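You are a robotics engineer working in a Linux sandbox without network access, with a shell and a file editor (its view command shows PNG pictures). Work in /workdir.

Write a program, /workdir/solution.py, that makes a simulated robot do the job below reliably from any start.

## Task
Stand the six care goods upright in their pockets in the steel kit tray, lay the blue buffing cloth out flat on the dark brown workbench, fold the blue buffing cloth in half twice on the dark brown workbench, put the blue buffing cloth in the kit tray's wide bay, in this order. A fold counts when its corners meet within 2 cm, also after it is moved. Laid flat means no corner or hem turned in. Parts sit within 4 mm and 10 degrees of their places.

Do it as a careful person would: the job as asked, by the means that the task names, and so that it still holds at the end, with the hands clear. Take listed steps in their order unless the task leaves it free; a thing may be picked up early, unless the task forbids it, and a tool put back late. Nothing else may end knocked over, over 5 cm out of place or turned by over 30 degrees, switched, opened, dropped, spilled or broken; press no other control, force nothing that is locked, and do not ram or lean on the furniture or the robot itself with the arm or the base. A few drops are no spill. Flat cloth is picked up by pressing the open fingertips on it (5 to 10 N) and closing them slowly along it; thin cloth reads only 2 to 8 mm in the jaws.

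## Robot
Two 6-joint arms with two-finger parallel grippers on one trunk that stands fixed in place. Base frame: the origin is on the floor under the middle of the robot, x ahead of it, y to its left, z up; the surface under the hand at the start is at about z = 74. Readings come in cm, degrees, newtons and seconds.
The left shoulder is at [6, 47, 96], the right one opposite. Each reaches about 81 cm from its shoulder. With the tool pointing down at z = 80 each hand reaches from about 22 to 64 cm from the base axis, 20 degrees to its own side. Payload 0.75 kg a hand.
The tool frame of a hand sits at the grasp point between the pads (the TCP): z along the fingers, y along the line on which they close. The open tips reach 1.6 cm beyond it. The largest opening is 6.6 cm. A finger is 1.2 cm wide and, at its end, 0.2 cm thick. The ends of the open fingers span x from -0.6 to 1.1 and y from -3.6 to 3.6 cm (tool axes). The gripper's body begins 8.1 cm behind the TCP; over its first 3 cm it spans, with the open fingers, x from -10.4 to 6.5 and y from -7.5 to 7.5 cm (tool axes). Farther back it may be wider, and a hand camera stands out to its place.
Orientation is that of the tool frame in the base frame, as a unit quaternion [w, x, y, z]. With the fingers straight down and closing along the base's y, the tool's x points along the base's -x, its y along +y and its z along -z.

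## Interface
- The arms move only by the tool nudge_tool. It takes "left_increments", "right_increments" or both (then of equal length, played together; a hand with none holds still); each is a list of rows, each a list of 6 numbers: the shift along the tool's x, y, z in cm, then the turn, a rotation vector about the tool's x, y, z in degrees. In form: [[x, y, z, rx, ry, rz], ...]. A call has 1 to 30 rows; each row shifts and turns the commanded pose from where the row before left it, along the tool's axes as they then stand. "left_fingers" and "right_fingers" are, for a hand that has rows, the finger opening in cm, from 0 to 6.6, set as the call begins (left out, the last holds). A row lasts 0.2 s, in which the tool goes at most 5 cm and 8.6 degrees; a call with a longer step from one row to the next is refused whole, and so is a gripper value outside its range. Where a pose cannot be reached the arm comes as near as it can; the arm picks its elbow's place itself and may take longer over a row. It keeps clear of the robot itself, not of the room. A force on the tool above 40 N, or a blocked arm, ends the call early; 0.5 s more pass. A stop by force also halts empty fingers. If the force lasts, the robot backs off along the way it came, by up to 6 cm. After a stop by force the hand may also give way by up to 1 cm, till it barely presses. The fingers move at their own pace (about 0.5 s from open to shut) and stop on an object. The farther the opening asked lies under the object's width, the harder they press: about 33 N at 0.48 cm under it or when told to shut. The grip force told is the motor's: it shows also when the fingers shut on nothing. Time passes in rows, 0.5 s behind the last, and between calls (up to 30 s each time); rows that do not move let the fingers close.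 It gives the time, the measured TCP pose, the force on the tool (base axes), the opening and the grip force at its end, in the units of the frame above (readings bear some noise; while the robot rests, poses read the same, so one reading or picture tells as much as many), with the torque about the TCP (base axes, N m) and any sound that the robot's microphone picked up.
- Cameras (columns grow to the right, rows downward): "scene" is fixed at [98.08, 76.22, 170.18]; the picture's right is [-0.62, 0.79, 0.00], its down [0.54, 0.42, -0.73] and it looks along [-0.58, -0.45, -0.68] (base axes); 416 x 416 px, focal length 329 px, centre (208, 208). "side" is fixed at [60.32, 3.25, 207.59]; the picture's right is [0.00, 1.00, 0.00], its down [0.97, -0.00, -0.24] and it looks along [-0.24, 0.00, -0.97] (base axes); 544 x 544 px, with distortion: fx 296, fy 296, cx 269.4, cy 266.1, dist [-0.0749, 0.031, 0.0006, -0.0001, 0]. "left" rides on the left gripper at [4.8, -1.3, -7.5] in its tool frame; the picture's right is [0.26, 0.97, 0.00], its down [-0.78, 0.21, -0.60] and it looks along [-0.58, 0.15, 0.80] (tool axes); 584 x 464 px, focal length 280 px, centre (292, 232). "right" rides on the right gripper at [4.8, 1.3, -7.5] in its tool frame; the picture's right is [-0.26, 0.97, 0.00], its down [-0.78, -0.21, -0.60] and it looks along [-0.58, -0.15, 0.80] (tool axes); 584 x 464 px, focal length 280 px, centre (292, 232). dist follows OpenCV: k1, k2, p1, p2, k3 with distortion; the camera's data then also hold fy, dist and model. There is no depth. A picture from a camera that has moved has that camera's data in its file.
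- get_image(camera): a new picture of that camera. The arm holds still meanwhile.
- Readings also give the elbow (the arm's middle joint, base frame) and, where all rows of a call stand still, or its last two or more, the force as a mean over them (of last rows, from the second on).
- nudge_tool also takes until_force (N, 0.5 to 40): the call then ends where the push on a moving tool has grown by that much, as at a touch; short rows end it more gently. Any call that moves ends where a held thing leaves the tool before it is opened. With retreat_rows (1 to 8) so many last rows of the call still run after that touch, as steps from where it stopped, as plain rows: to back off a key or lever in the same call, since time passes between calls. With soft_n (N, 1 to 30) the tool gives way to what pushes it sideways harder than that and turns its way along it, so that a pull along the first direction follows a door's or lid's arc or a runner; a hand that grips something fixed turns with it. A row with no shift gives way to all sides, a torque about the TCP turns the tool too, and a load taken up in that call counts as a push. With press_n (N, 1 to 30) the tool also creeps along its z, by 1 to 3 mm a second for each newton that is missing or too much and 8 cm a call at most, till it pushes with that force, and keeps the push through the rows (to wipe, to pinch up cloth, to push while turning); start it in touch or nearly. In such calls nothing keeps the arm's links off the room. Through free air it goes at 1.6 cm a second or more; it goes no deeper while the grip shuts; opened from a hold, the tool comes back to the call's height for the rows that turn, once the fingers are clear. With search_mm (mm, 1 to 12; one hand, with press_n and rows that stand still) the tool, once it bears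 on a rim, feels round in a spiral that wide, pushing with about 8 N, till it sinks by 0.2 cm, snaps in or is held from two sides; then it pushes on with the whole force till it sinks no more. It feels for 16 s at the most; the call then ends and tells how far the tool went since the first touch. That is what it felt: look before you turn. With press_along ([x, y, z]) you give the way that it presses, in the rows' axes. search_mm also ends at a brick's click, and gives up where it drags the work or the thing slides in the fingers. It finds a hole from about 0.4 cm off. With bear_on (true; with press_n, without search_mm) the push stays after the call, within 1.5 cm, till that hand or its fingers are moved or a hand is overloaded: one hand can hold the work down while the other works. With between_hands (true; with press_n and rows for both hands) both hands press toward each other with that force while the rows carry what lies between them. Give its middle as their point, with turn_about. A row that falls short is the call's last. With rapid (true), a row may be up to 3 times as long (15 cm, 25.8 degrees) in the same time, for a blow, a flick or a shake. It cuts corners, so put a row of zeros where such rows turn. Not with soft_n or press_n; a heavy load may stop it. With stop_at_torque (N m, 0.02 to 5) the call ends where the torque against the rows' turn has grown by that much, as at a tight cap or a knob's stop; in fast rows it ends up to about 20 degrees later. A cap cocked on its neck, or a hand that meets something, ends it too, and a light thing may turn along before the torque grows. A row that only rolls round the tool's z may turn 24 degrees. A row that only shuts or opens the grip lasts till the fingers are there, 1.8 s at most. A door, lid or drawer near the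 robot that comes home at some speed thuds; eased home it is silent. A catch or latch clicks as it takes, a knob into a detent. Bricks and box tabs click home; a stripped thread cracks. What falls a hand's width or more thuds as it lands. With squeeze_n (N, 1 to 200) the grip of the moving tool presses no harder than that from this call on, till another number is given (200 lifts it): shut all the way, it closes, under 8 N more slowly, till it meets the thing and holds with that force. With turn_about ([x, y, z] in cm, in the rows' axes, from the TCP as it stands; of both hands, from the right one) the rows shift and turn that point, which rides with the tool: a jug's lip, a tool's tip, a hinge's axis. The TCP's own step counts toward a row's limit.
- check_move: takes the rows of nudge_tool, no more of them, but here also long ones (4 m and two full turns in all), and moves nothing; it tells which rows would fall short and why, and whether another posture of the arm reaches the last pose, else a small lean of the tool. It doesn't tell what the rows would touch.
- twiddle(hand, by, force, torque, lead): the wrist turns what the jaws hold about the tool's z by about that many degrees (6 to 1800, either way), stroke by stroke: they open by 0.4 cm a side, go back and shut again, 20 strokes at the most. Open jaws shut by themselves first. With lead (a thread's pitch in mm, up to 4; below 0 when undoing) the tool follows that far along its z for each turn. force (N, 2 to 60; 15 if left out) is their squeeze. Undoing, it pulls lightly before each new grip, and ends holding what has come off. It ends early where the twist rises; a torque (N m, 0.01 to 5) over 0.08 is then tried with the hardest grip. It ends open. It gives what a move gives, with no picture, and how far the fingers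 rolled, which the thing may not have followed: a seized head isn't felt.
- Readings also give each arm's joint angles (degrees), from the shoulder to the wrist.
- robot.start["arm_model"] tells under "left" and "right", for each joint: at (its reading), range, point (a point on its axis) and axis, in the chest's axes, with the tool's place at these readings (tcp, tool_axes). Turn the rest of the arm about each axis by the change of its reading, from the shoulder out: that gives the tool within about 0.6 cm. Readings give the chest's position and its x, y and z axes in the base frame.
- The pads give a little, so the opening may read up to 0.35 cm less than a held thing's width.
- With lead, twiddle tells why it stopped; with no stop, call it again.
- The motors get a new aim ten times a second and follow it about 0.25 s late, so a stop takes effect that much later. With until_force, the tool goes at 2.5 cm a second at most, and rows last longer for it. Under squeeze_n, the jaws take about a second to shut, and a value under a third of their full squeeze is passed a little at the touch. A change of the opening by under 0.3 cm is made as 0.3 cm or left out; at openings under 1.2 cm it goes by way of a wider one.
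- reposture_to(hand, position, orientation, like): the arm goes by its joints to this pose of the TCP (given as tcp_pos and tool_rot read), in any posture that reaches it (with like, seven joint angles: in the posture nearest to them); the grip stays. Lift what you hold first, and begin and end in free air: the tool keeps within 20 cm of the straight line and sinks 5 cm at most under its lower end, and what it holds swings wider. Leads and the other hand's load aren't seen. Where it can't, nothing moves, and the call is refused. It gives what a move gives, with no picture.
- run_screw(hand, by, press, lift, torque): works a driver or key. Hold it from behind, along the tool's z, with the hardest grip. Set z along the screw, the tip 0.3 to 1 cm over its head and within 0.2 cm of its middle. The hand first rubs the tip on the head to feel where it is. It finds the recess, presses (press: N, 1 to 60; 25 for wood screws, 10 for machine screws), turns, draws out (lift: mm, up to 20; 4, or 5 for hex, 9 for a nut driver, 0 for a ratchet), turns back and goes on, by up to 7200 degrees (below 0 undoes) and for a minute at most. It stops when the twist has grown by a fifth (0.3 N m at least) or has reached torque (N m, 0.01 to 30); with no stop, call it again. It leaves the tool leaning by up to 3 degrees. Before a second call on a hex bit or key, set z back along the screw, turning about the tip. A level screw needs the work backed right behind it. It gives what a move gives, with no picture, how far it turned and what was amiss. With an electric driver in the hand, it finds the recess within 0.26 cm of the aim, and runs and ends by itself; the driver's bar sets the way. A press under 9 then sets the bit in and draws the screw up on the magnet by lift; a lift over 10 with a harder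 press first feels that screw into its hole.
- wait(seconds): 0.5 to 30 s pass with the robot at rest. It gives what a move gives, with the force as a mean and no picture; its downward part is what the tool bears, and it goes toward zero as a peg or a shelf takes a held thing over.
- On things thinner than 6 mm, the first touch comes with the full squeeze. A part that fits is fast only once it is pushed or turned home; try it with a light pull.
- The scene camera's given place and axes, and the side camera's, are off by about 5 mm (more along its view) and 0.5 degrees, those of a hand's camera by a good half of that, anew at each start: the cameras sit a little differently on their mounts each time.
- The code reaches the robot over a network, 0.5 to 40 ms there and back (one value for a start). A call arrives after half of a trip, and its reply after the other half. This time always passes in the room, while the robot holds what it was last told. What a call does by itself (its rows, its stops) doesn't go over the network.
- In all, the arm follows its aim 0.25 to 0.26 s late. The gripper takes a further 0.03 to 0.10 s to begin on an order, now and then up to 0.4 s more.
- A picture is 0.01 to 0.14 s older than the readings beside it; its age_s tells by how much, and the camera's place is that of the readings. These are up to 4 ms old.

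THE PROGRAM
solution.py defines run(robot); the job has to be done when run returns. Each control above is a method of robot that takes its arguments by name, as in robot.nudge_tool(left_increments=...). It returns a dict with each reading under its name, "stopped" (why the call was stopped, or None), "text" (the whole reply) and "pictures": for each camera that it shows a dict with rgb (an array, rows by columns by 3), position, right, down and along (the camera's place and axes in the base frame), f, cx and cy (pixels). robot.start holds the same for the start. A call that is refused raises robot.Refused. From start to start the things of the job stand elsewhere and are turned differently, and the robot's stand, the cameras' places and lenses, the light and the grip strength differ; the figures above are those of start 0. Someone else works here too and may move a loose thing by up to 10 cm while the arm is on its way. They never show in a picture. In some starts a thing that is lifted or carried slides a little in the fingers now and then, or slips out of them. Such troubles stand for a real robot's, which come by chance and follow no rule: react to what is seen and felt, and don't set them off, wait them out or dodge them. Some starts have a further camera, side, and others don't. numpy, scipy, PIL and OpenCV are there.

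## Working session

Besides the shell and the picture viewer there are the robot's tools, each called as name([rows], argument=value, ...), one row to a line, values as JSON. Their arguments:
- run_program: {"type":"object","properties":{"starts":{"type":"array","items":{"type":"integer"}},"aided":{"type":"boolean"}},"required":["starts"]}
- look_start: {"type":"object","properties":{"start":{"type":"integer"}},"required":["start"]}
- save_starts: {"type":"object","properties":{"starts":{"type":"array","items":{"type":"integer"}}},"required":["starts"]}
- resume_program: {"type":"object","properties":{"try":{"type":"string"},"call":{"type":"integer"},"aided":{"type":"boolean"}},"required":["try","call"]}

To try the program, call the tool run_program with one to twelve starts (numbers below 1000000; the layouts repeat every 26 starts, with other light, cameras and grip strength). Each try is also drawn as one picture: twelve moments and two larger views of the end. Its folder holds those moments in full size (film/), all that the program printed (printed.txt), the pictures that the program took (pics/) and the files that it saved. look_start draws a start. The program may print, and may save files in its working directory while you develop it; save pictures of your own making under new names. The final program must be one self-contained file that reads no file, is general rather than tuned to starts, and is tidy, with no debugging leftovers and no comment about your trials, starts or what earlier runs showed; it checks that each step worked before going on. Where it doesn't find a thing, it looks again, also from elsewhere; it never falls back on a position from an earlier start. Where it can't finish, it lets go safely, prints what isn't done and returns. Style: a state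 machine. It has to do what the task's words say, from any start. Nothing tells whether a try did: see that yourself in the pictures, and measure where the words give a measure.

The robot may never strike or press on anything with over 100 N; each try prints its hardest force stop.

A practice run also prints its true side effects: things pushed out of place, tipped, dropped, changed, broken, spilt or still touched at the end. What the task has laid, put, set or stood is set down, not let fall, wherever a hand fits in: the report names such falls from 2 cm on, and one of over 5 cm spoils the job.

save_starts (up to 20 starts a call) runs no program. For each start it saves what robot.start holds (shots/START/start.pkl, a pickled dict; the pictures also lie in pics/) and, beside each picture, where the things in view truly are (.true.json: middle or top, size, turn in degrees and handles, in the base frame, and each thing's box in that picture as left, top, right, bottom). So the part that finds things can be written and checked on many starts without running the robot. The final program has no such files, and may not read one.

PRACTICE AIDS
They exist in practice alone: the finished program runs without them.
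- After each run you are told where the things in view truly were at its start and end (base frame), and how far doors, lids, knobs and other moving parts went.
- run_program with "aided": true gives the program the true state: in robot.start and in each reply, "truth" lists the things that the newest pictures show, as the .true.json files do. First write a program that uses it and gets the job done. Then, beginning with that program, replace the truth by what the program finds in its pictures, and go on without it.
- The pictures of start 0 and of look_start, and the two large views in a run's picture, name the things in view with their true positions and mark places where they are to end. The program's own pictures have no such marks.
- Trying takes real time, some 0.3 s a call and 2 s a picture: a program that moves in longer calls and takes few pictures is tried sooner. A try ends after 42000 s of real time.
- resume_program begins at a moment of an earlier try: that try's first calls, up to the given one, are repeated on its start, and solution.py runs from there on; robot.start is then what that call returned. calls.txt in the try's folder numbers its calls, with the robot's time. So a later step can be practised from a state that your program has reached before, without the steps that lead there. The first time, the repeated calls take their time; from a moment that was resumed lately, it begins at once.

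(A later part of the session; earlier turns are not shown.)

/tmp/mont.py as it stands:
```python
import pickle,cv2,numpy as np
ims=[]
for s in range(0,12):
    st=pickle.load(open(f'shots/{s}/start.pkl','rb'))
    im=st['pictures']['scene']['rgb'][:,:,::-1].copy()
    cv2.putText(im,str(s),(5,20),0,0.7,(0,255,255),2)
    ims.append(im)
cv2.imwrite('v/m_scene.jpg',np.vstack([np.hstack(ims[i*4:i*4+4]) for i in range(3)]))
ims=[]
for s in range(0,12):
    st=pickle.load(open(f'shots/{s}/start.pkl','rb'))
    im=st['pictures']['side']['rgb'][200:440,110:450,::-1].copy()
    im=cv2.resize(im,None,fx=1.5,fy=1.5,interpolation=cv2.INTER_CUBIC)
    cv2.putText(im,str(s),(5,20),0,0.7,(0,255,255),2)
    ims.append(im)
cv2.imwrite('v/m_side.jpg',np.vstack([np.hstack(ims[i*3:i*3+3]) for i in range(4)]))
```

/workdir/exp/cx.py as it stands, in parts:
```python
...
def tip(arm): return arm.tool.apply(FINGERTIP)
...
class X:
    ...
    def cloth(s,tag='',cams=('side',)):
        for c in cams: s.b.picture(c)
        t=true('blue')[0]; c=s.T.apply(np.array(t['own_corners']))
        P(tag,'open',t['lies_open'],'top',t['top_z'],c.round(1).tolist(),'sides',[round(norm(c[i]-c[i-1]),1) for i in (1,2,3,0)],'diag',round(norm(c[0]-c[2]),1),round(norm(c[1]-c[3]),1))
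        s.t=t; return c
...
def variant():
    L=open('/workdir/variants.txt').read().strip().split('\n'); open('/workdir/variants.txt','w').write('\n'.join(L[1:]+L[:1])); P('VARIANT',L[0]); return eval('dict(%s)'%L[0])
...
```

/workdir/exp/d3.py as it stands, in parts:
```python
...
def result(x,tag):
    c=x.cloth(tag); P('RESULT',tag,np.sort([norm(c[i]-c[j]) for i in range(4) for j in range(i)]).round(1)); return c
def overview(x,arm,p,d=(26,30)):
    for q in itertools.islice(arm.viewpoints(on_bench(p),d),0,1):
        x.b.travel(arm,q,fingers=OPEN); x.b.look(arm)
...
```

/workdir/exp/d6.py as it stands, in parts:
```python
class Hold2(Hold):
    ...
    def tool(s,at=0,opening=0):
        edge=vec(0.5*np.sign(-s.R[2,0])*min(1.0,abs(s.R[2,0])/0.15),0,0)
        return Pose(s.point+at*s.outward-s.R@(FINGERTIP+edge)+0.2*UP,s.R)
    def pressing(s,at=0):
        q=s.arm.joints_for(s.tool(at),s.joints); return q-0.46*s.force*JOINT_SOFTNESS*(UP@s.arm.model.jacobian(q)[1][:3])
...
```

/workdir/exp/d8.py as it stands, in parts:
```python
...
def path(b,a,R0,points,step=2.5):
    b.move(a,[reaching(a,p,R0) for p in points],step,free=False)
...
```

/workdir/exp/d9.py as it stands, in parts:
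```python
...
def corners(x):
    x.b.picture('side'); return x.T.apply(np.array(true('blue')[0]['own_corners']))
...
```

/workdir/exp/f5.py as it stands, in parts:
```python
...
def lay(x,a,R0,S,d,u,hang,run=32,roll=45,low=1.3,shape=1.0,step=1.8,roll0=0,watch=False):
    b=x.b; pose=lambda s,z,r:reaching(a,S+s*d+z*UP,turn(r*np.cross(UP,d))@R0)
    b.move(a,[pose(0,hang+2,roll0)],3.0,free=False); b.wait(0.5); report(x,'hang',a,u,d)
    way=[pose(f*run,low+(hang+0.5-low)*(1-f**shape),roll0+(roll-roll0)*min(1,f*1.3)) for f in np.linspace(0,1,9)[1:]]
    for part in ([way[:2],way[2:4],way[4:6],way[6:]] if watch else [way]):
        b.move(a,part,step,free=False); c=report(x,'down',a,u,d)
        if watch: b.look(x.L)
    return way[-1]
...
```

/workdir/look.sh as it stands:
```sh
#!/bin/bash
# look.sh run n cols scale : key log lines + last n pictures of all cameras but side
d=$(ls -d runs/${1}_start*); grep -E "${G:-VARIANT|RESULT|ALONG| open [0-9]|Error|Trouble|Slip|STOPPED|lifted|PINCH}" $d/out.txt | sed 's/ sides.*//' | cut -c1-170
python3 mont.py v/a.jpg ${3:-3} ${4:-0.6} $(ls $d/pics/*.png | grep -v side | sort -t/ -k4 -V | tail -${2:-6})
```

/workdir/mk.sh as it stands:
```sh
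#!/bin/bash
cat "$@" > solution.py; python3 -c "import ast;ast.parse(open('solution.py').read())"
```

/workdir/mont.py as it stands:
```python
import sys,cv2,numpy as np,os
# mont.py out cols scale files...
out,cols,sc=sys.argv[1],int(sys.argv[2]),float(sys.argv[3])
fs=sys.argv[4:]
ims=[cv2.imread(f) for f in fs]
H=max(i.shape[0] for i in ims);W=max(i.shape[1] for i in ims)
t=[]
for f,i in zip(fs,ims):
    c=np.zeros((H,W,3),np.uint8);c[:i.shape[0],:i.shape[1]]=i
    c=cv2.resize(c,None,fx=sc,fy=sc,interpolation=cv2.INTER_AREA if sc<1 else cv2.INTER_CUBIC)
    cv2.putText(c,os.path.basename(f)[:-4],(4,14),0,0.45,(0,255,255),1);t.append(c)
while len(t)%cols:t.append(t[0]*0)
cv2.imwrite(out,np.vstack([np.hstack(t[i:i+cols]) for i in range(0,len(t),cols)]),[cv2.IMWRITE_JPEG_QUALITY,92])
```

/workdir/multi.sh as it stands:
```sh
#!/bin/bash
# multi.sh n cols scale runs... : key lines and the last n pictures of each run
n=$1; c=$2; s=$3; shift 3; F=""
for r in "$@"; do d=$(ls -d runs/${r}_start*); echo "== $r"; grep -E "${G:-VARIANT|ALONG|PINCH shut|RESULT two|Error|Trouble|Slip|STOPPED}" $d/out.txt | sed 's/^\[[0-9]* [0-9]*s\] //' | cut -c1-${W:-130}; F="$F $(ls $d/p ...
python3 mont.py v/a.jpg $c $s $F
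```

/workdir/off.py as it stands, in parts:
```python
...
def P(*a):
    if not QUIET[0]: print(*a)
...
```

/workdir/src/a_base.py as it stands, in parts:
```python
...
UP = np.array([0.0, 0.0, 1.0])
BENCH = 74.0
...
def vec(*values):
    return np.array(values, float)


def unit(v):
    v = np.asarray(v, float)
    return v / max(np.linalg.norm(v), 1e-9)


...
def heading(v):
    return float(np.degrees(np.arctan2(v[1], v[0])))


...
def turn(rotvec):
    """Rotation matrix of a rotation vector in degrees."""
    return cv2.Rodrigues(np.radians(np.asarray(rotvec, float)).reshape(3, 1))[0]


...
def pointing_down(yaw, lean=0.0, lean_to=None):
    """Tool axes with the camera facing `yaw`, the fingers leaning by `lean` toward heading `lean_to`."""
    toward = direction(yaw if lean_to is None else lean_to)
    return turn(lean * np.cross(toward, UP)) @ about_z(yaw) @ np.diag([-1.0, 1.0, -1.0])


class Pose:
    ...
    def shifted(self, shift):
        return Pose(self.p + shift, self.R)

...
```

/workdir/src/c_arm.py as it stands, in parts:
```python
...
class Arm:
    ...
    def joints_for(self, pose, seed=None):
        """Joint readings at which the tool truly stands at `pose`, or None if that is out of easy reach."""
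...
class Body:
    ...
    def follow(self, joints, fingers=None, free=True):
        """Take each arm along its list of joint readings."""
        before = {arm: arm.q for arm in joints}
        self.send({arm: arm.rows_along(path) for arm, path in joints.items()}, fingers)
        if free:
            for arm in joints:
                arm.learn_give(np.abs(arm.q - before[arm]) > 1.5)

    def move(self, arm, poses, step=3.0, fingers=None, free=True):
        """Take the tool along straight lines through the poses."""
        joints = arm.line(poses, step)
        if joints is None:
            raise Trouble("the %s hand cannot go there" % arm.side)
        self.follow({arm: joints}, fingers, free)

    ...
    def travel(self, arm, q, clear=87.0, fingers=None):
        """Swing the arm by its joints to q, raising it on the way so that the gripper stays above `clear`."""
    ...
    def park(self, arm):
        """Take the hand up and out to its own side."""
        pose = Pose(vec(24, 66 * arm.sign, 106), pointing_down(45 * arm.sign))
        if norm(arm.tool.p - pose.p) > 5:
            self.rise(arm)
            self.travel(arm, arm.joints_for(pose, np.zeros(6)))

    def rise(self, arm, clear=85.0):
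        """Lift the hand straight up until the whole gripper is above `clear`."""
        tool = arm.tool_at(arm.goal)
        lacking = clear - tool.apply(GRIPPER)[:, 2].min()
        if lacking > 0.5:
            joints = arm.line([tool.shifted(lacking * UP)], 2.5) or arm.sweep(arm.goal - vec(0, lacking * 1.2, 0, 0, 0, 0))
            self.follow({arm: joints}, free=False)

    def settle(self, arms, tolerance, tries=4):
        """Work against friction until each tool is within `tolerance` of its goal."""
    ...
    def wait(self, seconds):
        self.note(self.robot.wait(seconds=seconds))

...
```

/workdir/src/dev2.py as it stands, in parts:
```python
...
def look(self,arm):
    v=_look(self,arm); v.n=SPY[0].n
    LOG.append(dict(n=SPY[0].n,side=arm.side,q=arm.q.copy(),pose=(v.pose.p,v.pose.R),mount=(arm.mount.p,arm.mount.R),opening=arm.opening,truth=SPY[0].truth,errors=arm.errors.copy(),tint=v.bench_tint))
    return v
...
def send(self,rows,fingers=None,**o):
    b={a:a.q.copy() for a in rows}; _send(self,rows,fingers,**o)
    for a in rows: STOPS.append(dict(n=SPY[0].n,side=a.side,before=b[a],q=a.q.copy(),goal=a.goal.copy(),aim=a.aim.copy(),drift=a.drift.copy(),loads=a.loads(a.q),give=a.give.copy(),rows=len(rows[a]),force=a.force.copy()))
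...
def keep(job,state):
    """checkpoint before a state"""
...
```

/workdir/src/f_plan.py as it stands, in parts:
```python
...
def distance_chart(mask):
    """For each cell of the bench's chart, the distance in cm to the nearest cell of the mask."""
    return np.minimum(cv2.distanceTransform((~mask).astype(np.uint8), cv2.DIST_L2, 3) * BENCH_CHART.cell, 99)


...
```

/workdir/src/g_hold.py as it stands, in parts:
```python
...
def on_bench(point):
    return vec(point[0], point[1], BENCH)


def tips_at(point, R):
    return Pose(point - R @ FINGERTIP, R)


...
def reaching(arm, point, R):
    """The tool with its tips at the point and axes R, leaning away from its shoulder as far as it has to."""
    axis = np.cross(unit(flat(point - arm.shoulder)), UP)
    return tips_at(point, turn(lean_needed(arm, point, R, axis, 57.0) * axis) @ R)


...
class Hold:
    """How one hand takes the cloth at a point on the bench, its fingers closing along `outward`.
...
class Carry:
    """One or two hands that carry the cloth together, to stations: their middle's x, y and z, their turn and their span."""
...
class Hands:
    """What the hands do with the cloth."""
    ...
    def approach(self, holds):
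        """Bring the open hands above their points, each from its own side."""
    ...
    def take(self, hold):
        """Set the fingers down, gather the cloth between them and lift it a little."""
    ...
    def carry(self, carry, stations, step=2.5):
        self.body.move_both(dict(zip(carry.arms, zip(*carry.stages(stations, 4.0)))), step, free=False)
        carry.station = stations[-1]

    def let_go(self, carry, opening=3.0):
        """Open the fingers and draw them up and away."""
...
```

View /workdir/v/a.jpg

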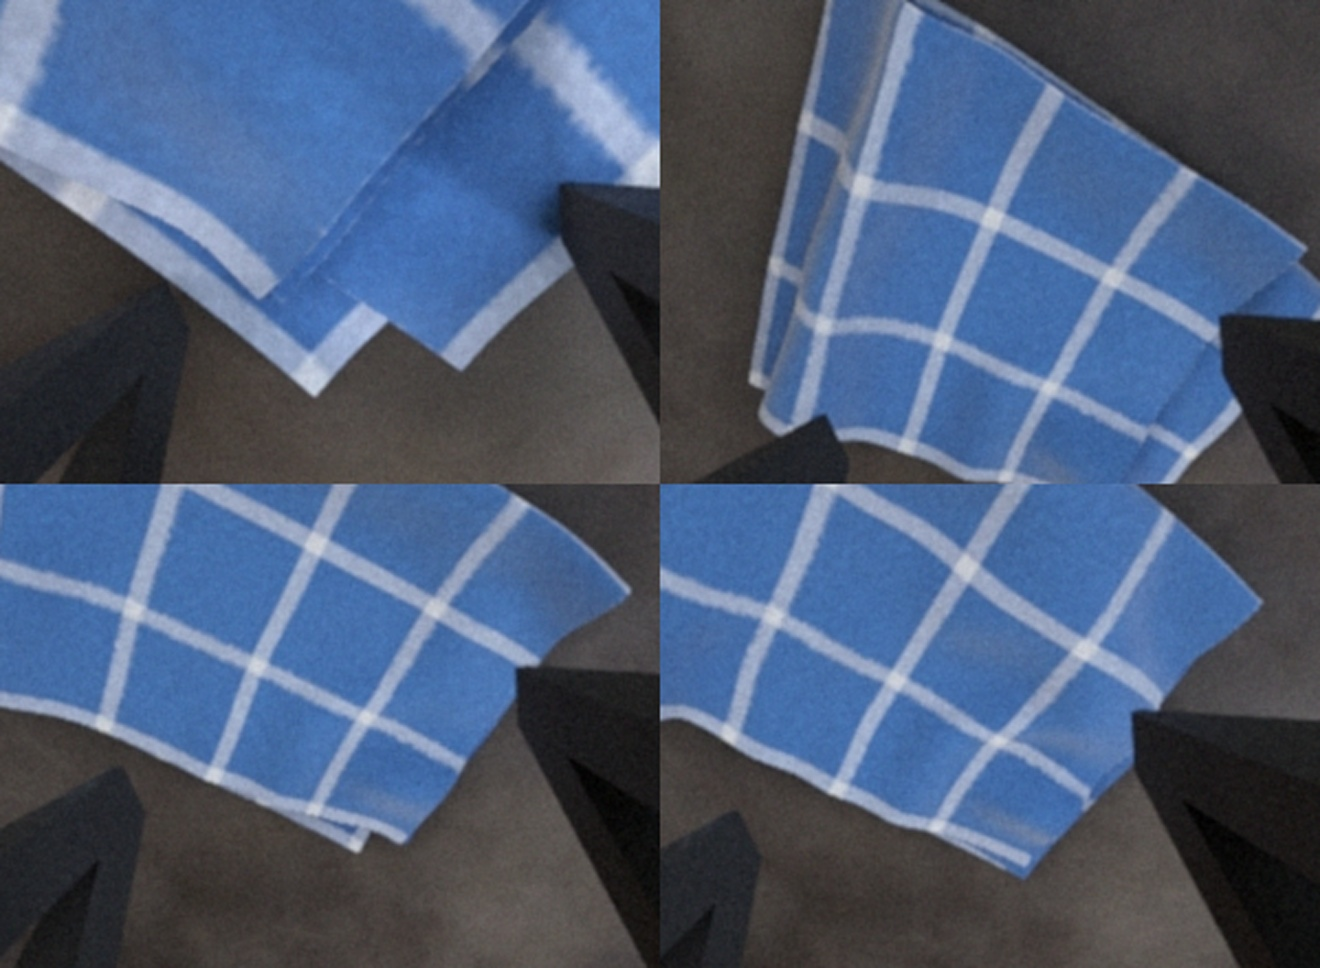

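```bash
cd /workdir
cat > exp/f8.py <<'E'
def ridge2(x,h,k,d):
    b=x.b; a=h.arm; still={a:[[0.0]*6]}; up=k.get('up',0.9); pre=k.get('pre',0)
    b.move(a,[h.tool().shifted(3*UP),h.tool().shifted(1.2*UP)],2.5,h.spread); b.settle([a],0.2); c0=x.cloth('c0')
    for i,o1 in enumerate(k.get('os',(3.2,3.2,3.2))):
        if i: b.send(still,h.spread)
        b.follow({a:list(np.linspace(a.goal,h.pressing(),5)[1:])},free=False)
        b.send(still,o1,squeeze_n=200); b.move(a,[h.tool().shifted(up*UP)],1.0,free=False)
    c=x.cloth('g'); P('PINCH gathered',(c-c0)[:,1].round(1),x.t['top_z'])
    pose=tips_at(h.point+(up+0.2+0.8*abs(np.sin(np.radians(pre))))*UP-k.get('shift',0.8)*np.sin(np.radians(pre))*d,turn(-pre*np.cross(UP,d))@h.R)
    if pre: b.move(a,[pose],1.5,2.2,free=False)
    b.look(a); b.send(still,0.0,squeeze_n=k.get('sq',8)); c=x.cloth('g'); P('PINCH shut',a.opening,(c-c0)[:,1].round(1),x.t['top_z'])
    b.move(a,[pose.shifted(3*UP)],1.0,0.0,free=False); b.look(a)
def experiment(job):
    x=X(job); L,R=x.L,x.R; b=x.b; k=variant(); b.park(L)
    c=x.cloth('strip')+vec(0,0.3,0); A,B=on_bench((c[0]+c[1])/2),on_bench((c[2]+c[3])/2); v=unit(B-A); u=np.cross(v,UP)
    M=(A+B)/2-k.get('inset',4)*u+k.get('off',-0.3)*v; h=Hold2(R,M,heading(u),None,k.get('tilt',0),k.get('o',6.6),k.get('F',6))
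    b.rise(R,80); b.travel(R,R.joints_for(h.tool().shifted(5*UP),h.joints),79,h.spread); d=v
    ridge2(x,h,k,d); R0=h.upright; S=M-44*v-4*u
    path(b,R,R0,[M+10*UP,M+17*UP,S+17*UP],3.5); b.wait(1.0); c=x.cloth('hang'); hang=17-(c[:,2].min()-BENCH)
    for i,o in enumerate(k.get('lays',[dict(run=28,roll=45,roll0=45,shape=1.5)])):
        if i: b.move(R,[reaching(R,tip(R)+7*UP-3*d,R0),reaching(R,tip(R)+(hang+2)*UP-12*d,R0)],2.5,free=False)
        end=lay(x,R,R0,S,d,u,hang,**o)
    b.send({R:[[0.0]*6]},4.0,squeeze_n=200); E=tip(R); b.move(R,[end.shifted(-3*end.R[:,2]+UP),reaching(R,E+9*UP+7*d,R0)],1.5,free=False)
    c=result(x,'two'); P('ALONG',((c-c.mean(0))@-d).round(1),'ACROSS',((c-c.mean(0))@u).round(1),'top',x.t['top_z']); overview(x,R,c.mean(0)+8*d-6*u,(26,30,34)); keep(job,'quarter')
E
cat > variants.txt <<'E'
pre=0
pre=45
E
./mk.sh src/[a-h]_*.py src/dev2.py exp/cx.py exp/d3.py exp/d6.py exp/d8.py exp/f4.py exp/f5.py exp/f8.py; cat off.py
```

```text
# offline harness: load a job checkpoint with the current sources
import sys,pickle,glob,os,time
for _f in sorted(glob.glob('/workdir/src/[a-z]_*.py')): exec(compile(open(_f).read(),_f,'exec'))
np.set_printoptions(linewidth=200,suppress=True,precision=2,legacy='1.25')
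QUIET=[True]
def P(*a):
    if not QUIET[0]: print(*a)
class Loader(pickle.Unpickler):
    def persistent_load(s,p): return globals()[p[1]] if p[0]=='cls' else None if p[0]=='robot' else KINDS[p[1]]
def job_of(f):
    if isinstance(f,int): f=glob.glob('/workdir/runs/014_start%d/ck_*.pkl'%f)[0]
    with open(f,'rb') as fh: pickle.load(fh); job=Loader(fh).load()
    job.world.to_cloth=distance_chart(job.world.bare&False)
    return job
def save(f,rgb): cv2.imwrite('v/'+f,np.ascontiguousarray(rgb[:,:,::-1]),[cv2.IMWRITE_JPEG_QUALITY,92])
```

resume_program(try="026_start1", call=345, aided=true)

```text
start 1: the program ran to its end; ended at 495 s after 38 calls; force stops 0; side effects: none; picture: runs/085_start1/film.png
truly, at the start (base frame, cm): steel kit tray middle [37.1, 32.0, 75.4], turned -91.0 degrees; polish bottle middle [59.5, 35.2, 78.4], turned -171.0 degrees; wax jar middle [62.9, 8.6, 76.0], turned -174.0 degrees; buffing bar middle [72.6, 32.4, 77.1], turned -46.0 degrees; buffing bar middle [60.2, 19.6, 77.1], turned 83.0 degrees; scouring block middle [75.7, 38.5, 76.3], turned 22.0 degrees; hand brush middle [60.2, 27.6, 76.5], turned -128.0 degrees; blue buffing cloth middle [47.2, -7.3, 76.7], its own corners [[48.4, -13.6, 74.2], [57.3, -13.3, 74.1], [50.3, -12.5, 79.3], [38.9, 1.7, 74.1]], 17% lying open; dark brown workbench top [60.0, -30.5, 74.0], turned -90.0 degrees; kit tray's wide bay top [37.0, 28.5, 74.4], turned -91.0 degrees
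truly, at the end (base frame, cm): steel kit tray middle [37.2, 31.9, 75.4], turned -92.0 degrees; polish bottle middle [28.0, 41.8, 78.8], turned -169.0 degrees; wax jar middle [33.4, 41.6, 76.4], turned -125.0 degrees; buffing bar middle [38.8, 43.3, 77.5], turned -92.0 degrees; buffing bar middle [38.7, 39.5, 77.5], turned 89.0 degrees; scouring block middle [42.9, 41.4, 76.7], turned 88.0 degrees; hand brush middle [47.3, 41.2, 76.9], turned -92.0 degrees; blue buffing cloth middle [39.2, -29.7, 75.5], its own corners [[44.0, -33.9, 74.5], [46.8, -42.8, 74.1], [34.4, -26.5, 74.3], [42.9, -35.4, 74.1]], 27% lying open; dark brown workbench top [60.0, -30.5, 74.0], turned -90.0 degrees; kit tray's wide bay top [37.1, 28.4, 74.4], turned -92.0 degrees; washer middle [70.8, -34.7, 76.0], turned -90.0 degrees; sleeve nut middle [72.8, -32.5, 76.3], turned 36.0 degrees; washer middle [73.0, -36.3, 76.8], turned -90.0 degrees; wide washer middle [72.2, -39.5, 76.6], turned -88.0 degrees; washer middle [71.2, -42.3, 76.0], turned -90.0 degrees
```

resume_program(try="026_start1", call=345, aided=true)

```text
start 1: the program ran to its end; ended at 500 s after 39 calls; force stops 0; side effects: none; picture: runs/086_start1/film.png
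truly, at the start (base frame, cm): steel kit tray middle [37.1, 32.0, 75.4], turned -91.0 degrees; polish bottle middle [59.5, 35.2, 78.4], turned -171.0 degrees; wax jar middle [62.9, 8.6, 76.0], turned -174.0 degrees; buffing bar middle [72.6, 32.4, 77.1], turned -46.0 degrees; buffing bar middle [60.2, 19.6, 77.1], turned 83.0 degrees; scouring block middle [75.7, 38.5, 76.3], turned 22.0 degrees; hand brush middle [60.2, 27.6, 76.5], turned -128.0 degrees; blue buffing cloth middle [47.2, -7.3, 76.7], its own corners [[48.4, -13.6, 74.2], [57.3, -13.3, 74.1], [50.3, -12.5, 79.3], [38.9, 1.7, 74.1]], 17% lying open; dark brown workbench top [60.0, -30.5, 74.0], turned -90.0 degrees; kit tray's wide bay top [37.0, 28.5, 74.4], turned -91.0 degrees
truly, at the end (base frame, cm): steel kit tray middle [37.2, 31.9, 75.4], turned -92.0 degrees; polish bottle middle [28.0, 41.8, 78.8], turned -169.0 degrees; wax jar middle [33.4, 41.6, 76.4], turned -125.0 degrees; buffing bar middle [38.8, 43.3, 77.5], turned -92.0 degrees; buffing bar middle [38.7, 39.5, 77.5], turned 89.0 degrees; scouring block middle [42.9, 41.4, 76.7], turned 88.0 degrees; hand brush middle [47.3, 41.2, 76.9], turned -92.0 degrees; blue buffing cloth middle [37.3, -26.2, 74.5], its own corners [[46.7, -31.7, 74.1], [44.8, -34.9, 75.2], [45.6, -34.5, 74.3], [45.7, -34.6, 74.1]], 27% lying open; dark brown workbench top [60.0, -30.5, 74.0], turned -90.0 degrees; kit tray's wide bay top [37.1, 28.4, 74.4], turned -92.0 degrees; washer middle [70.8, -34.7, 76.0], turned -90.0 degrees; sleeve nut middle [72.8, -32.5, 76.3], turned 36.0 degrees; washer middle [73.0, -36.3, 76.8], turned -90.0 degrees; wide washer middle [72.2, -39.5, 76.6], turned -88.0 degrees; washer middle [71.2, -42.3, 76.0], turned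 -90.0 degrees; sleeve nut middle [74.6, -31.7, 76.4], turned -83.0 degrees
```

```bash
cd /workdir && ls runs | tail -2; G='VARIANT|ALONG|PINCH|RESULT two|Error|Trouble|Slip|STOPPED' ./multi.sh 3 3 0.5 085 086
```

```text
085_start1
086_start1
== 085
VARIANT pre=0
PINCH gathered [ 5.8  5.7 -5.7 -5.8] 79.0
PINCH shut 0.78 [ 6.5  5.7 -5.7 -5.8] 79.2
ALONG hang [  0.3   4.2 -14.5  -0.6] across [ 4.1  8.1 -2.2  5. ] z [3.9 0.8 0.9 2.3] max 21.3
ALONG down [14.1 23.2  6.2 15.6] across [ 4.5  6.8 -4.5  3.4] z [0.5 0.1 0.6 0.1] max 20.4
RESULT two [ 1.9  8.4  9.3 12.1 12.3 20.5]
ALONG [-0.6  8.4 -8.6  0.8] ACROSS [ 2.   4.2 -7.1  0.8] top 79.4
== 086
VARIANT pre=45
PINCH gathered [ 5.9  5.8 -6.  -6.1] 78.8
PINCH shut 0.35 [ 7.5  6.  -5.9 -5.9] 78.5
ALONG hang [ 0.8  2.1 -0.2 -0.2] across [4.9 4.8 5.2 5.1] z [5.1 2.5 2.3 1.8] max 3.5
ALONG down [12.1 15.3 14.9 15. ] across [7.3 5.2 6.1 6.2] z [0.1 1.2 0.3 0.1] max 4.0
RESULT two [0.2 1.3 1.5 3.  3.1 3.9]
ALONG [-2.2  0.9  0.6  0.7] ACROSS [ 1.1 -1.  -0.1 -0. ] top 76.9
```

```bash
cd /workdir
cat > exp/f9.py <<'E'
def ridge3(x,h,k):
    b=x.b; a=h.arm; still={a:[[0.0]*6]}; up=k.get('up',0.9)
    b.move(a,[h.tool().shifted(3*UP),h.tool().shifted(1.2*UP)],2.5,h.spread); b.settle([a],0.2); c0=x.cloth('c0')
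    for o1 in k.get('os',(2.6,2.6)):
        b.follow({a:list(np.linspace(a.goal,h.pressing(),5)[1:])},free=False)
        b.send(still,o1,squeeze_n=200); b.move(a,[h.tool().shifted(up*UP)],1.0,free=False); b.send(still,h.spread)
    if k.get('last',6.6)<6.6: b.send(still,k['last'])
    h.force=k.get('F2',h.force); b.follow({a:list(np.linspace(a.goal,h.pressing(),5)[1:])},free=False); F=a.force[2]
    c=x.cloth('g'); P('PINCH gathered',(c-c0)[:,1].round(1),x.t['top_z'],F); b.look(a)
    for s in k.get('shut',(0.0,)):
        b.send(still,s,squeeze_n=k.get('sq',200)); c=x.cloth('g'); P('PINCH shut',a.opening,a.grip,(c-c0)[:,1].round(1),x.t['top_z'])
    b.move(a,[h.tool().shifted(3*UP)],1.0,free=False); b.look(a)
def experiment(job):
    x=X(job); L,R=x.L,x.R; b=x.b; k=variant(); b.park(L)
    c=x.cloth('strip')+vec(0,0.3,0); A,B=on_bench((c[0]+c[1])/2),on_bench((c[2]+c[3])/2); v=unit(B-A); u=np.cross(v,UP)
    M=(A+B)/2-k.get('inset',4)*u+k.get('off',-0.3)*v; h=Hold2(R,M,heading(u)+k.get('face',0),None,k.get('tilt',0),k.get('o',6.6),k.get('F',6))
    b.rise(R,80); b.travel(R,R.joints_for(h.tool().shifted(5*UP),h.joints),79,h.spread); d=-v
    ridge3(x,h,k); R0=h.upright; S=M+2*v
    path(b,R,R0,[M+10*UP,M+17*UP],3.5); b.wait(1.0); c=x.cloth('hang'); hang=17-(c[:,2].min()-BENCH)
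    end=lay(x,R,R0,S,d,u,hang,**k.get('lay',dict(run=28,roll=45,roll0=45,shape=1.5)))
    b.send({R:[[0.0]*6]},4.0,squeeze_n=200); E=tip(R); b.move(R,[end.shifted(-5*end.R[:,2]+UP),end.shifted(-8*end.R[:,2]+8*UP)],1.5,free=False)
    c=result(x,'two'); P('ALONG',((c-c.mean(0))@-d).round(1),'ACROSS',((c-c.mean(0))@u).round(1),'top',x.t['top_z']); overview(x,R,c.mean(0)+8*d-6*u,(26,30,34)); keep(job,'quarter')
E
cat > variants.txt <<'E'
os=(2.6,2.6),shut=(2.0,0.0)
os=(2.6,2.6),shut=(0.0,),face=180,inset=2.5,F=4
E
./mk.sh src/[a-h]_*.py src/dev2.py exp/cx.py exp/d3.py exp/d6.py exp/d8.py exp/f4.py exp/f5.py exp/f9.py
```

```text
(no output)
```

resume_program(try="026_start1", call=345, aided=true)

```text
start 1: the program ran to its end; ended at 491 s after 38 calls; force stops 0; side effects: none; picture: runs/087_start1/film.png
truly, at the start (base frame, cm): steel kit tray middle [37.1, 32.0, 75.4], turned -91.0 degrees; polish bottle middle [59.5, 35.2, 78.4], turned -171.0 degrees; wax jar middle [62.9, 8.6, 76.0], turned -174.0 degrees; buffing bar middle [72.6, 32.4, 77.1], turned -46.0 degrees; buffing bar middle [60.2, 19.6, 77.1], turned 83.0 degrees; scouring block middle [75.7, 38.5, 76.3], turned 22.0 degrees; hand brush middle [60.2, 27.6, 76.5], turned -128.0 degrees; blue buffing cloth middle [47.2, -7.3, 76.7], its own corners [[48.4, -13.6, 74.2], [57.3, -13.3, 74.1], [50.3, -12.5, 79.3], [38.9, 1.7, 74.1]], 17% lying open; dark brown workbench top [60.0, -30.5, 74.0], turned -90.0 degrees; kit tray's wide bay top [37.0, 28.5, 74.4], turned -91.0 degrees
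truly, at the end (base frame, cm): steel kit tray middle [37.2, 31.9, 75.4], turned -92.0 degrees; polish bottle middle [28.0, 41.8, 78.8], turned -169.0 degrees; wax jar middle [33.4, 41.6, 76.4], turned -125.0 degrees; buffing bar middle [38.8, 43.3, 77.5], turned -92.0 degrees; buffing bar middle [38.7, 39.5, 77.5], turned 89.0 degrees; scouring block middle [42.9, 41.4, 76.7], turned 88.0 degrees; hand brush middle [47.3, 41.2, 76.9], turned -92.0 degrees; blue buffing cloth middle [41.2, -25.1, 74.8], its own corners [[49.8, -17.8, 74.4], [45.0, -16.4, 74.1], [47.9, -15.7, 75.1], [48.3, -17.4, 74.3]], 26% lying open; dark brown workbench top [60.0, -30.5, 74.0], turned -90.0 degrees; kit tray's wide bay top [37.1, 28.4, 74.4], turned -92.0 degrees; washer middle [70.8, -34.7, 76.0], turned -90.0 degrees; sleeve nut middle [72.8, -32.5, 76.3], turned 36.0 degrees; washer middle [73.0, -36.3, 76.8], turned -90.0 degrees; wide washer middle [72.2, -39.5, 76.6], turned -88.0 degrees; sleeve nut middle [74.6, -31.7, 76.4], turned -83.0 degrees; washer middle [71.2, -42.3, 76.0], turned -90.0 degrees
```

resume_program(try="026_start1", call=345, aided=true)

```text
start 1: the program ran to its end; ended at 486 s after 30 calls; force stops 0; side effects: ck cloth is still touched; picture: runs/088_start1/film.png
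truly, at the start (base frame, cm): steel kit tray middle [37.1, 32.0, 75.4], turned -91.0 degrees; polish bottle middle [59.5, 35.2, 78.4], turned -171.0 degrees; wax jar middle [62.9, 8.6, 76.0], turned -174.0 degrees; buffing bar middle [72.6, 32.4, 77.1], turned -46.0 degrees; buffing bar middle [60.2, 19.6, 77.1], turned 83.0 degrees; scouring block middle [75.7, 38.5, 76.3], turned 22.0 degrees; hand brush middle [60.2, 27.6, 76.5], turned -128.0 degrees; blue buffing cloth middle [47.2, -7.3, 76.7], its own corners [[48.4, -13.6, 74.2], [57.3, -13.3, 74.1], [50.3, -12.5, 79.3], [38.9, 1.7, 74.1]], 17% lying open; dark brown workbench top [60.0, -30.5, 74.0], turned -90.0 degrees; kit tray's wide bay top [37.0, 28.5, 74.4], turned -91.0 degrees
truly, at the end (base frame, cm): steel kit tray middle [37.2, 31.9, 75.4], turned -92.0 degrees; polish bottle middle [28.0, 41.8, 78.8], turned -169.0 degrees; wax jar middle [33.4, 41.6, 76.4], turned -125.0 degrees; buffing bar middle [38.8, 43.3, 77.5], turned -92.0 degrees; buffing bar middle [38.7, 39.5, 77.5], turned 89.0 degrees; scouring block middle [42.9, 41.4, 76.7], turned 88.0 degrees; hand brush middle [47.3, 41.2, 76.9], turned -92.0 degrees; blue buffing cloth middle [41.5, -3.7, 85.0], its own corners [[51.4, -2.4, 80.6], [51.1, -4.0, 78.3], [51.3, -1.9, 79.4], [50.0, -0.9, 79.9]], 10% lying open; dark brown workbench top [60.0, -30.5, 74.0], turned -90.0 degrees; kit tray's wide bay top [37.1, 28.4, 74.4], turned -92.0 degrees; sleeve nut middle [72.8, -32.5, 76.3], turned 36.0 degrees; washer middle [70.8, -34.7, 76.0], turned -90.0 degrees
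EXC
```

```bash
cd /workdir && ls runs | tail -2; G='VARIANT|ALONG|PINCH|RESULT two|Error|Trouble|Slip|STOPPED' ./multi.sh 3 3 0.7 087 088
```

```text
087_start1
088_start1
== 087
VARIANT os=(2.6,2.6),shut=(2.0,0.0)
PINCH gathered [ 4.2  4.2 -4.3 -4.3] 78.5 5.9
PINCH shut 1.83 1.3 [ 6.7  6.2 -6.6 -7.1] 80.0
PINCH shut 0.29 33.4 [ 7.7  6.2 -6.6 -8. ] 80.6
ALONG hang [-2.  -0.4  1.2  0.7] across [5.1 3.3 5.6 6.2] z [3.2 1.3 3.  5.2] max 5.0
ALONG down [11.5 13.2 13.7 12. ] across [7.3 2.6 5.6 5.9] z [0.4 0.1 1.1 0.3] max 5.0
RESULT two [1.6 1.9 2.9 3.1 3.5 5. ]
ALONG [-1.1  0.6  1.1 -0.6] ACROSS [ 2.  -2.7  0.2  0.5] top 77.0
== 088
VARIANT os=(2.6,2.6),shut=(0.0,),face=180,inset=2.5,F=4
PINCH gathered [ 4.8  4.6 -4.3 -4.3] 78.0 4.1
PINCH shut 0.56 7.4 [ 8.8  7.1 -7.4 -8.1] 80.6
    raise Trouble("the %s hand cannot go there" % arm.side)
<run_path>.Trouble: the right hand cannot go there
```

View /workdir/v/a.jpg

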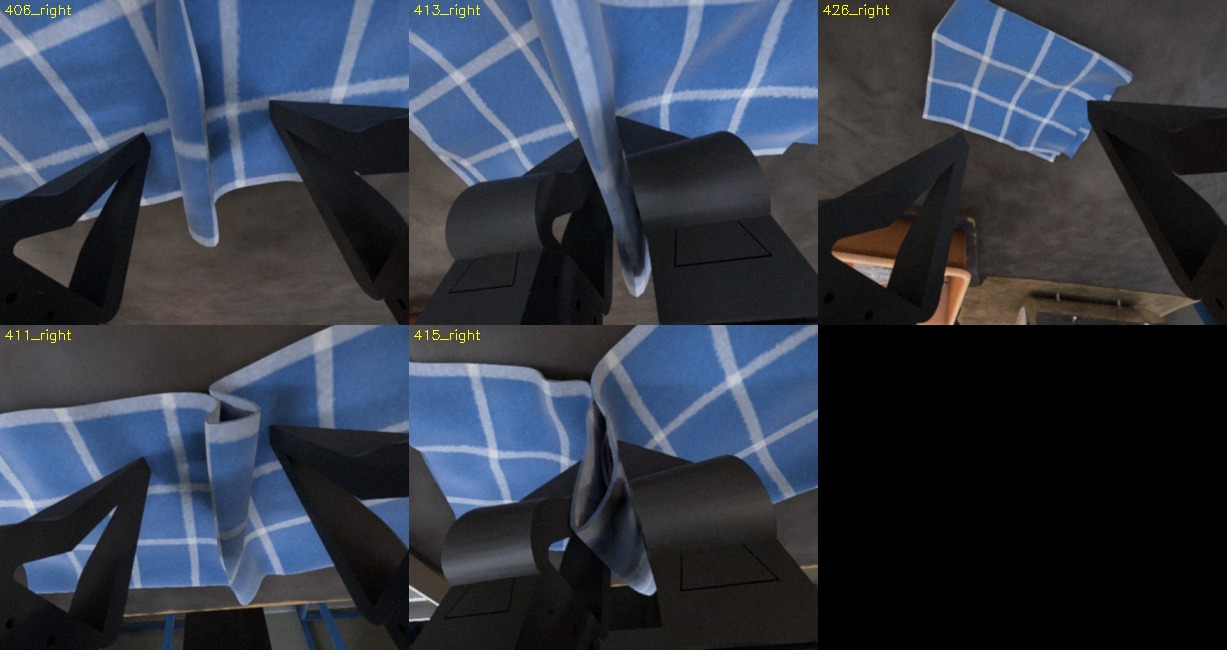

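```bash
cd /workdir
cat > exp/h1.py <<'E'
BASE='/workdir/runs/014_start1/ck_277.pkl'; CALL=317
def fold_one(x,k):
    L,R=x.L,x.R; b=x.b; w=x.job.world; w.to_cloth=distance_chart(w.bare&False); H=Hands(b)
    c=x.cloth('flat')+vec(0,0.3,0); A,B=on_bench((c[0]+c[1])/2),on_bench((c[2]+c[3])/2); v=unit(B-A); u=np.cross(v,UP)
    C=Carry([Hold(L,B-2*v,u,0,0,-90),Hold(R,A+2*v,u,0,0,90)]); H.approach(C.holds)
    for h in C.holds: H.take(h)
    m=C.middle; at=lambda xx,z:vec(xx,m[1],BENCH+z,-heading(u),C.span)
    H.carry(C,[vec(m[0],m[1],BENCH+3,0,C.span),at(m[0],17),at(28,17)]); b.wait(1.0); x.cloth('hang')
    H.carry(C,[at(28+22*f,1.2+(14.5-1.2)*(1-f**1.3)) for f in (0.1,0.25,0.5,0.75,1)],2.0); x.cloth('down'); H.let_go(C); result(x,'one')
    overview(x,R,vec(42,m[1],0),(30,34)); b.park(L); keep(x.job,'strip')
def experiment(job):
    x=X(job); fold_one(x,{})
E
./mk.sh src/[a-h]_*.py src/dev2.py exp/cx.py exp/d3.py exp/d6.py exp/d8.py exp/h1.py
```

```text
(no output)
```

resume_program(try="018_start1", call=317, aided=true)

```text
start 1: the program ran to its end; ended at 468 s after 30 calls; force stops 0; side effects: none; picture: runs/089_start1/film.png
truly, at the start (base frame, cm): steel kit tray middle [37.1, 32.0, 75.4], turned -91.0 degrees; polish bottle middle [59.5, 35.2, 78.4], turned -171.0 degrees; wax jar middle [62.9, 8.6, 76.0], turned -174.0 degrees; buffing bar middle [72.6, 32.4, 77.1], turned -46.0 degrees; buffing bar middle [60.2, 19.6, 77.1], turned 83.0 degrees; scouring block middle [75.7, 38.5, 76.3], turned 22.0 degrees; hand brush middle [60.2, 27.6, 76.5], turned -128.0 degrees; blue buffing cloth middle [47.2, -7.3, 76.7], its own corners [[48.4, -13.6, 74.2], [57.3, -13.3, 74.1], [50.3, -12.5, 79.3], [38.9, 1.7, 74.1]],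 17% lying open; dark brown workbench top [60.0, -30.5, 74.0], turned -90.0 degrees; kit tray's wide bay top [37.0, 28.5, 74.4], turned -91.0 degrees
truly, at the end (base frame, cm): steel kit tray middle [37.2, 31.9, 75.4], turned -92.0 degrees; polish bottle middle [28.0, 41.8, 78.8], turned -169.0 degrees; wax jar middle [33.4, 41.6, 76.4], turned -125.0 degrees; buffing bar middle [38.8, 43.3, 77.5], turned -92.0 degrees; buffing bar middle [38.7, 39.5, 77.5], turned 89.0 degrees; scouring block middle [42.9, 41.4, 76.7], turned 88.0 degrees; hand brush middle [47.3, 41.2, 76.9], turned -92.0 degrees; blue buffing cloth middle [44.2, -3.7, 74.3], its own corners [[38.3, -23.7, 74.2], [37.5, -23.5, 74.1], [37.4, 15.9, 74.8], [38.1, 15.9, 74.1]], 50% lying open; dark brown workbench top [60.0, -30.5, 74.0], turned -90.0 degrees; kit tray's wide bay top [37.1, 28.4, 74.4], turned -92.0 degrees
```

```bash
cd /workdir && ls runs | tail -1; ls runs/089_start1; tail -2 runs/089_start1/calls.txt | cut -c1-100; ./look.sh 089 1 1 0.9
```

```text
089_start1
calls.txt
ck_347.pkl
film
film.png
log.pkl
out.txt
pics
printed.txt
solution.py
346 463.0 s get_image
347 467.8 s nudge_tool
[321 418s] flat open 0.98 top 75.0 [[57.0, -22.6, 74.1], [27.8, -24.5, 74.1], [25.7, 14.2, 74.1], [54.3, 16.5, 74.1]]
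[330 434s]   lifted left 0.27 13.4
[336 448s]   lifted right 0.28 5.7
[339 454s] hang open 0.14 top 92.5 [[28.0, -23.2, 78.0], [27.8, -23.8, 78.0], [26.7, 15.1, 77.7], [27.5, 15.1, 78.0]]
[341 458s] down open 0.49 top 76.7 [[37.9, -24.0, 74.1], [37.1, -23.8, 74.1], [37.1, 15.6, 74.9], [37.7, 15.6, 74.1]]
[344 461s] one open 0.5 top 75.5 [[37.9, -24.0, 74.2], [37.1, -23.8, 74.1], [37.0, 15.6, 74.8], [37.7, 15.6, 74.1]]
[344 461s] RESULT one [ 0.8  1.  39.4 39.4 39.6 39.6]
```

```bash
cd /workdir && ls runs/089_start1/pics runs/018_start1/pics | tr '\n' ' '; python3 mont.py v/a.jpg 2 1.1 $(ls runs/089_start1/pics/*right.png | tail -1) $(ls runs/089_start1/film/* | tail -1)
```

```text
runs/018_start1/pics: 314_left.json 314_left.png 315_side.json 315_side.png 316_side.json 316_side.png 331_side.json 331_side.png 335_side.json 335_side.png 345_side.json 345_side.png 352_side.json 352_side.png 357_side.json 357_side.png 364_left.json 364_left.png 365_right.json 365_right.png  runs/089_start1/pics: 356_side.json 356_side.png 359_side.json 359_side.png 360_side.json 360_side.png 380_side.json 380_side.png 382_side.json 382_side.png 385_side.json 385_side.png 387_right.json 387_right.png 
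```

View /workdir/v/a.jpg

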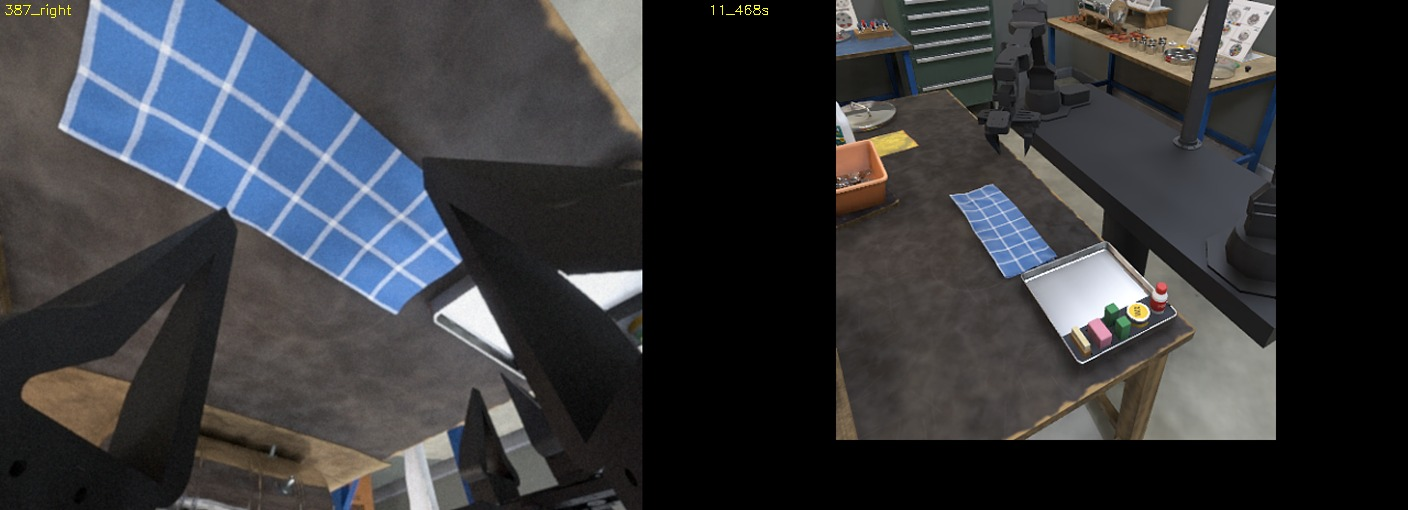

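```bash
cd /workdir
cat > exp/h2.py <<'E'
BASE='/workdir/runs/089_start1/ck_347.pkl'; CALL=347
def strokes(x,h,k):
    b=x.b; a=h.arm; still={a:[[0.0]*6]}; up=k.get('up',0.9)
    b.move(a,[h.tool().shifted(3*UP),h.tool().shifted(1.2*UP)],2.5,h.spread); b.settle([a],0.2); c0=x.cloth('c0')
    for i,o1 in enumerate(k.get('os',(3.2,3.2,3.2))):
        if i: b.send(still,h.spread)
        b.follow({a:list(np.linspace(a.goal,h.pressing(),5)[1:])},free=False)
        b.send(still,o1,squeeze_n=200); b.move(a,[h.tool().shifted(up*UP)],1.0,free=False)
    c=x.cloth('g'); P('PINCH gathered',(c-c0)[:,1].round(1),x.t['top_z']); return c0
def experiment(job):
    x=X(job); L,R=x.L,x.R; b=x.b; k=variant(); still={R:[[0.0]*6]}
    c=x.cloth('strip')+vec(0,0.3,0); A,B=on_bench((c[0]+c[1])/2),on_bench((c[2]+c[3])/2); v=unit(B-A); u=-np.cross(v,UP); hem=(A+B)/2+k.get('off',-0.3)*v
    M=hem-k.get('inset',4)*u; h=Hold2(R,M,heading(-u),None,k.get('tilt',0),k.get('o',6.6),k.get('F',6))
    b.rise(R,80); b.travel(R,R.joints_for(h.tool().shifted(5*UP),h.joints),79,h.spread); d=-v
    c0=strokes(x,h,k); R0=pointing_down(heading(-u),k.get('pitch',0)); G=hem-k.get('clamp',k.get('inset',4))*u; high=k.get('high',1.1)
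    if k.get('peek'):
        b.move(R,[tips_at(hem+1.0*u+2.5*UP,pointing_down(heading(-u),45))],1.5,5.0,free=False); b.look(R)
    b.move(R,[tips_at(G+high*UP,R0)],1.5,free=False); b.look(R)
    b.send(still,0.0,squeeze_n=k.get('sq',8)); c=x.cloth('g'); P('PINCH shut',R.opening,R.grip,(c-c0)[:,1].round(1),x.t['top_z']); b.look(R)
    S=G+2*v; path(b,R,R0,[G+4*UP,G+10*UP,G+17*UP],2.5); b.wait(1.0); c=x.cloth('hang'); hang=17-(c[:,2].min()-BENCH); b.look(R)
    end=lay(x,R,R0,S,d,u,hang,**k.get('lay',dict(run=28,roll=45,roll0=45,shape=1.5)))
    b.send(still,4.0,squeeze_n=200); b.look(R); b.move(R,[end.shifted(-5*end.R[:,2]+UP),end.shifted(-8*end.R[:,2]+8*UP)],1.5,free=False)
    c=result(x,'two'); P('ALONG',((c-c.mean(0))@-d).round(1),'ACROSS',((c-c.mean(0))@u).round(1),'top',x.t['top_z']); overview(x,R,c.mean(0)+8*d-6*u,(26,30,34)); keep(job,'quarter')
E
cat > variants.txt <<'E'
peek=1,inset=4,clamp=3,sq=20
peek=1,inset=4,clamp=2,pitch=40,high=1.8,sq=200,lay=dict(run=28,roll=25,roll0=25,shape=1.5,low=1.8)
E
./mk.sh src/[a-h]_*.py src/dev2.py exp/cx.py exp/d3.py exp/d6.py exp/d8.py exp/f5.py exp/h2.py
```

```text
(no output)
```

resume_program(try="089_start1", call=347, aided=true)

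```text
start 1: the program ran to its end; ended at 511 s after 39 calls; force stops 0; side effects: none; picture: runs/090_start1/film.png
truly, at the start (base frame, cm): steel kit tray middle [37.1, 32.0, 75.4], turned -91.0 degrees; polish bottle middle [59.5, 35.2, 78.4], turned -171.0 degrees; wax jar middle [62.9, 8.6, 76.0], turned -174.0 degrees; buffing bar middle [72.6, 32.4, 77.1], turned -46.0 degrees; buffing bar middle [60.2, 19.6, 77.1], turned 83.0 degrees; scouring block middle [75.7, 38.5, 76.3], turned 22.0 degrees; hand brush middle [60.2, 27.6, 76.5], turned -128.0 degrees; blue buffing cloth middle [47.2, -7.3, 76.7], its own corners [[48.4, -13.6, 74.2], [57.3, -13.3, 74.1], [50.3, -12.5, 79.3], [38.9, 1.7, 74.1]], 17% lying open; dark brown workbench top [60.0, -30.5, 74.0], turned -90.0 degrees; kit tray's wide bay top [37.0, 28.5, 74.4], turned -91.0 degrees
truly, at the end (base frame, cm): steel kit tray middle [37.2, 31.9, 75.4], turned -92.0 degrees; polish bottle middle [28.0, 41.8, 78.8], turned -169.0 degrees; wax jar middle [33.4, 41.6, 76.4], turned -125.0 degrees; buffing bar middle [38.8, 43.3, 77.5], turned -92.0 degrees; buffing bar middle [38.7, 39.5, 77.5], turned 89.0 degrees; scouring block middle [42.9, 41.4, 76.7], turned 88.0 degrees; hand brush middle [47.3, 41.2, 76.9], turned -92.0 degrees; blue buffing cloth middle [41.8, -22.4, 74.8], its own corners [[37.3, -15.2, 74.1], [34.4, -17.3, 74.3], [33.0, -14.2, 74.3], [34.3, -11.7, 74.3]], 26% lying open; dark brown workbench top [60.0, -30.5, 74.0], turned -90.0 degrees; kit tray's wide bay top [37.1, 28.4, 74.4], turned -92.0 degrees; washer middle [70.8, -34.7, 76.0], turned -90.0 degrees; sleeve nut middle [72.8, -32.5, 76.3], turned 36.0 degrees; washer middle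 [73.0, -36.3, 76.8], turned -90.0 degrees; sleeve nut middle [74.6, -31.7, 76.4], turned -83.0 degrees; wide washer middle [72.2, -39.5, 76.6], turned -88.0 degrees; washer middle [71.2, -42.3, 76.0], turned -90.0 degrees
```

resume_program(try="089_start1", call=347, aided=true)

```text
start 1: the program ran to its end; ended at 496 s after 31 calls; force stops 0; side effects: ck cloth is still touched; picture: runs/091_start1/film.png
truly, at the start (base frame, cm): steel kit tray middle [37.1, 32.0, 75.4], turned -91.0 degrees; polish bottle middle [59.5, 35.2, 78.4], turned -171.0 degrees; wax jar middle [62.9, 8.6, 76.0], turned -174.0 degrees; buffing bar middle [72.6, 32.4, 77.1], turned -46.0 degrees; buffing bar middle [60.2, 19.6, 77.1], turned 83.0 degrees; scouring block middle [75.7, 38.5, 76.3], turned 22.0 degrees; hand brush middle [60.2, 27.6, 76.5], turned -128.0 degrees; blue buffing cloth middle [47.2, -7.3, 76.7], its own corners [[48.4, -13.6, 74.2], [57.3, -13.3, 74.1], [50.3, -12.5, 79.3], [38.9, 1.7, 74.1]], 17% lying open; dark brown workbench top [60.0, -30.5, 74.0], turned -90.0 degrees; kit tray's wide bay top [37.0, 28.5, 74.4], turned -91.0 degrees
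truly, at the end (base frame, cm): steel kit tray middle [37.2, 31.9, 75.4], turned -92.0 degrees; polish bottle middle [28.0, 41.8, 78.8], turned -169.0 degrees; wax jar middle [33.4, 41.6, 76.4], turned -125.0 degrees; buffing bar middle [38.8, 43.3, 77.5], turned -92.0 degrees; buffing bar middle [38.7, 39.5, 77.5], turned 89.0 degrees; scouring block middle [42.9, 41.4, 76.7], turned 88.0 degrees; hand brush middle [47.3, 41.2, 76.9], turned -92.0 degrees; blue buffing cloth middle [42.5, -1.1, 85.6], its own corners [[35.6, -4.0, 79.4], [35.5, -4.1, 79.6], [34.4, -1.4, 77.9], [35.7, -2.1, 75.3]], 9% lying open; dark brown workbench top [60.0, -30.5, 74.0], turned -90.0 degrees; kit tray's wide bay top [37.1, 28.4, 74.4], turned -92.0 degrees
EXC
```

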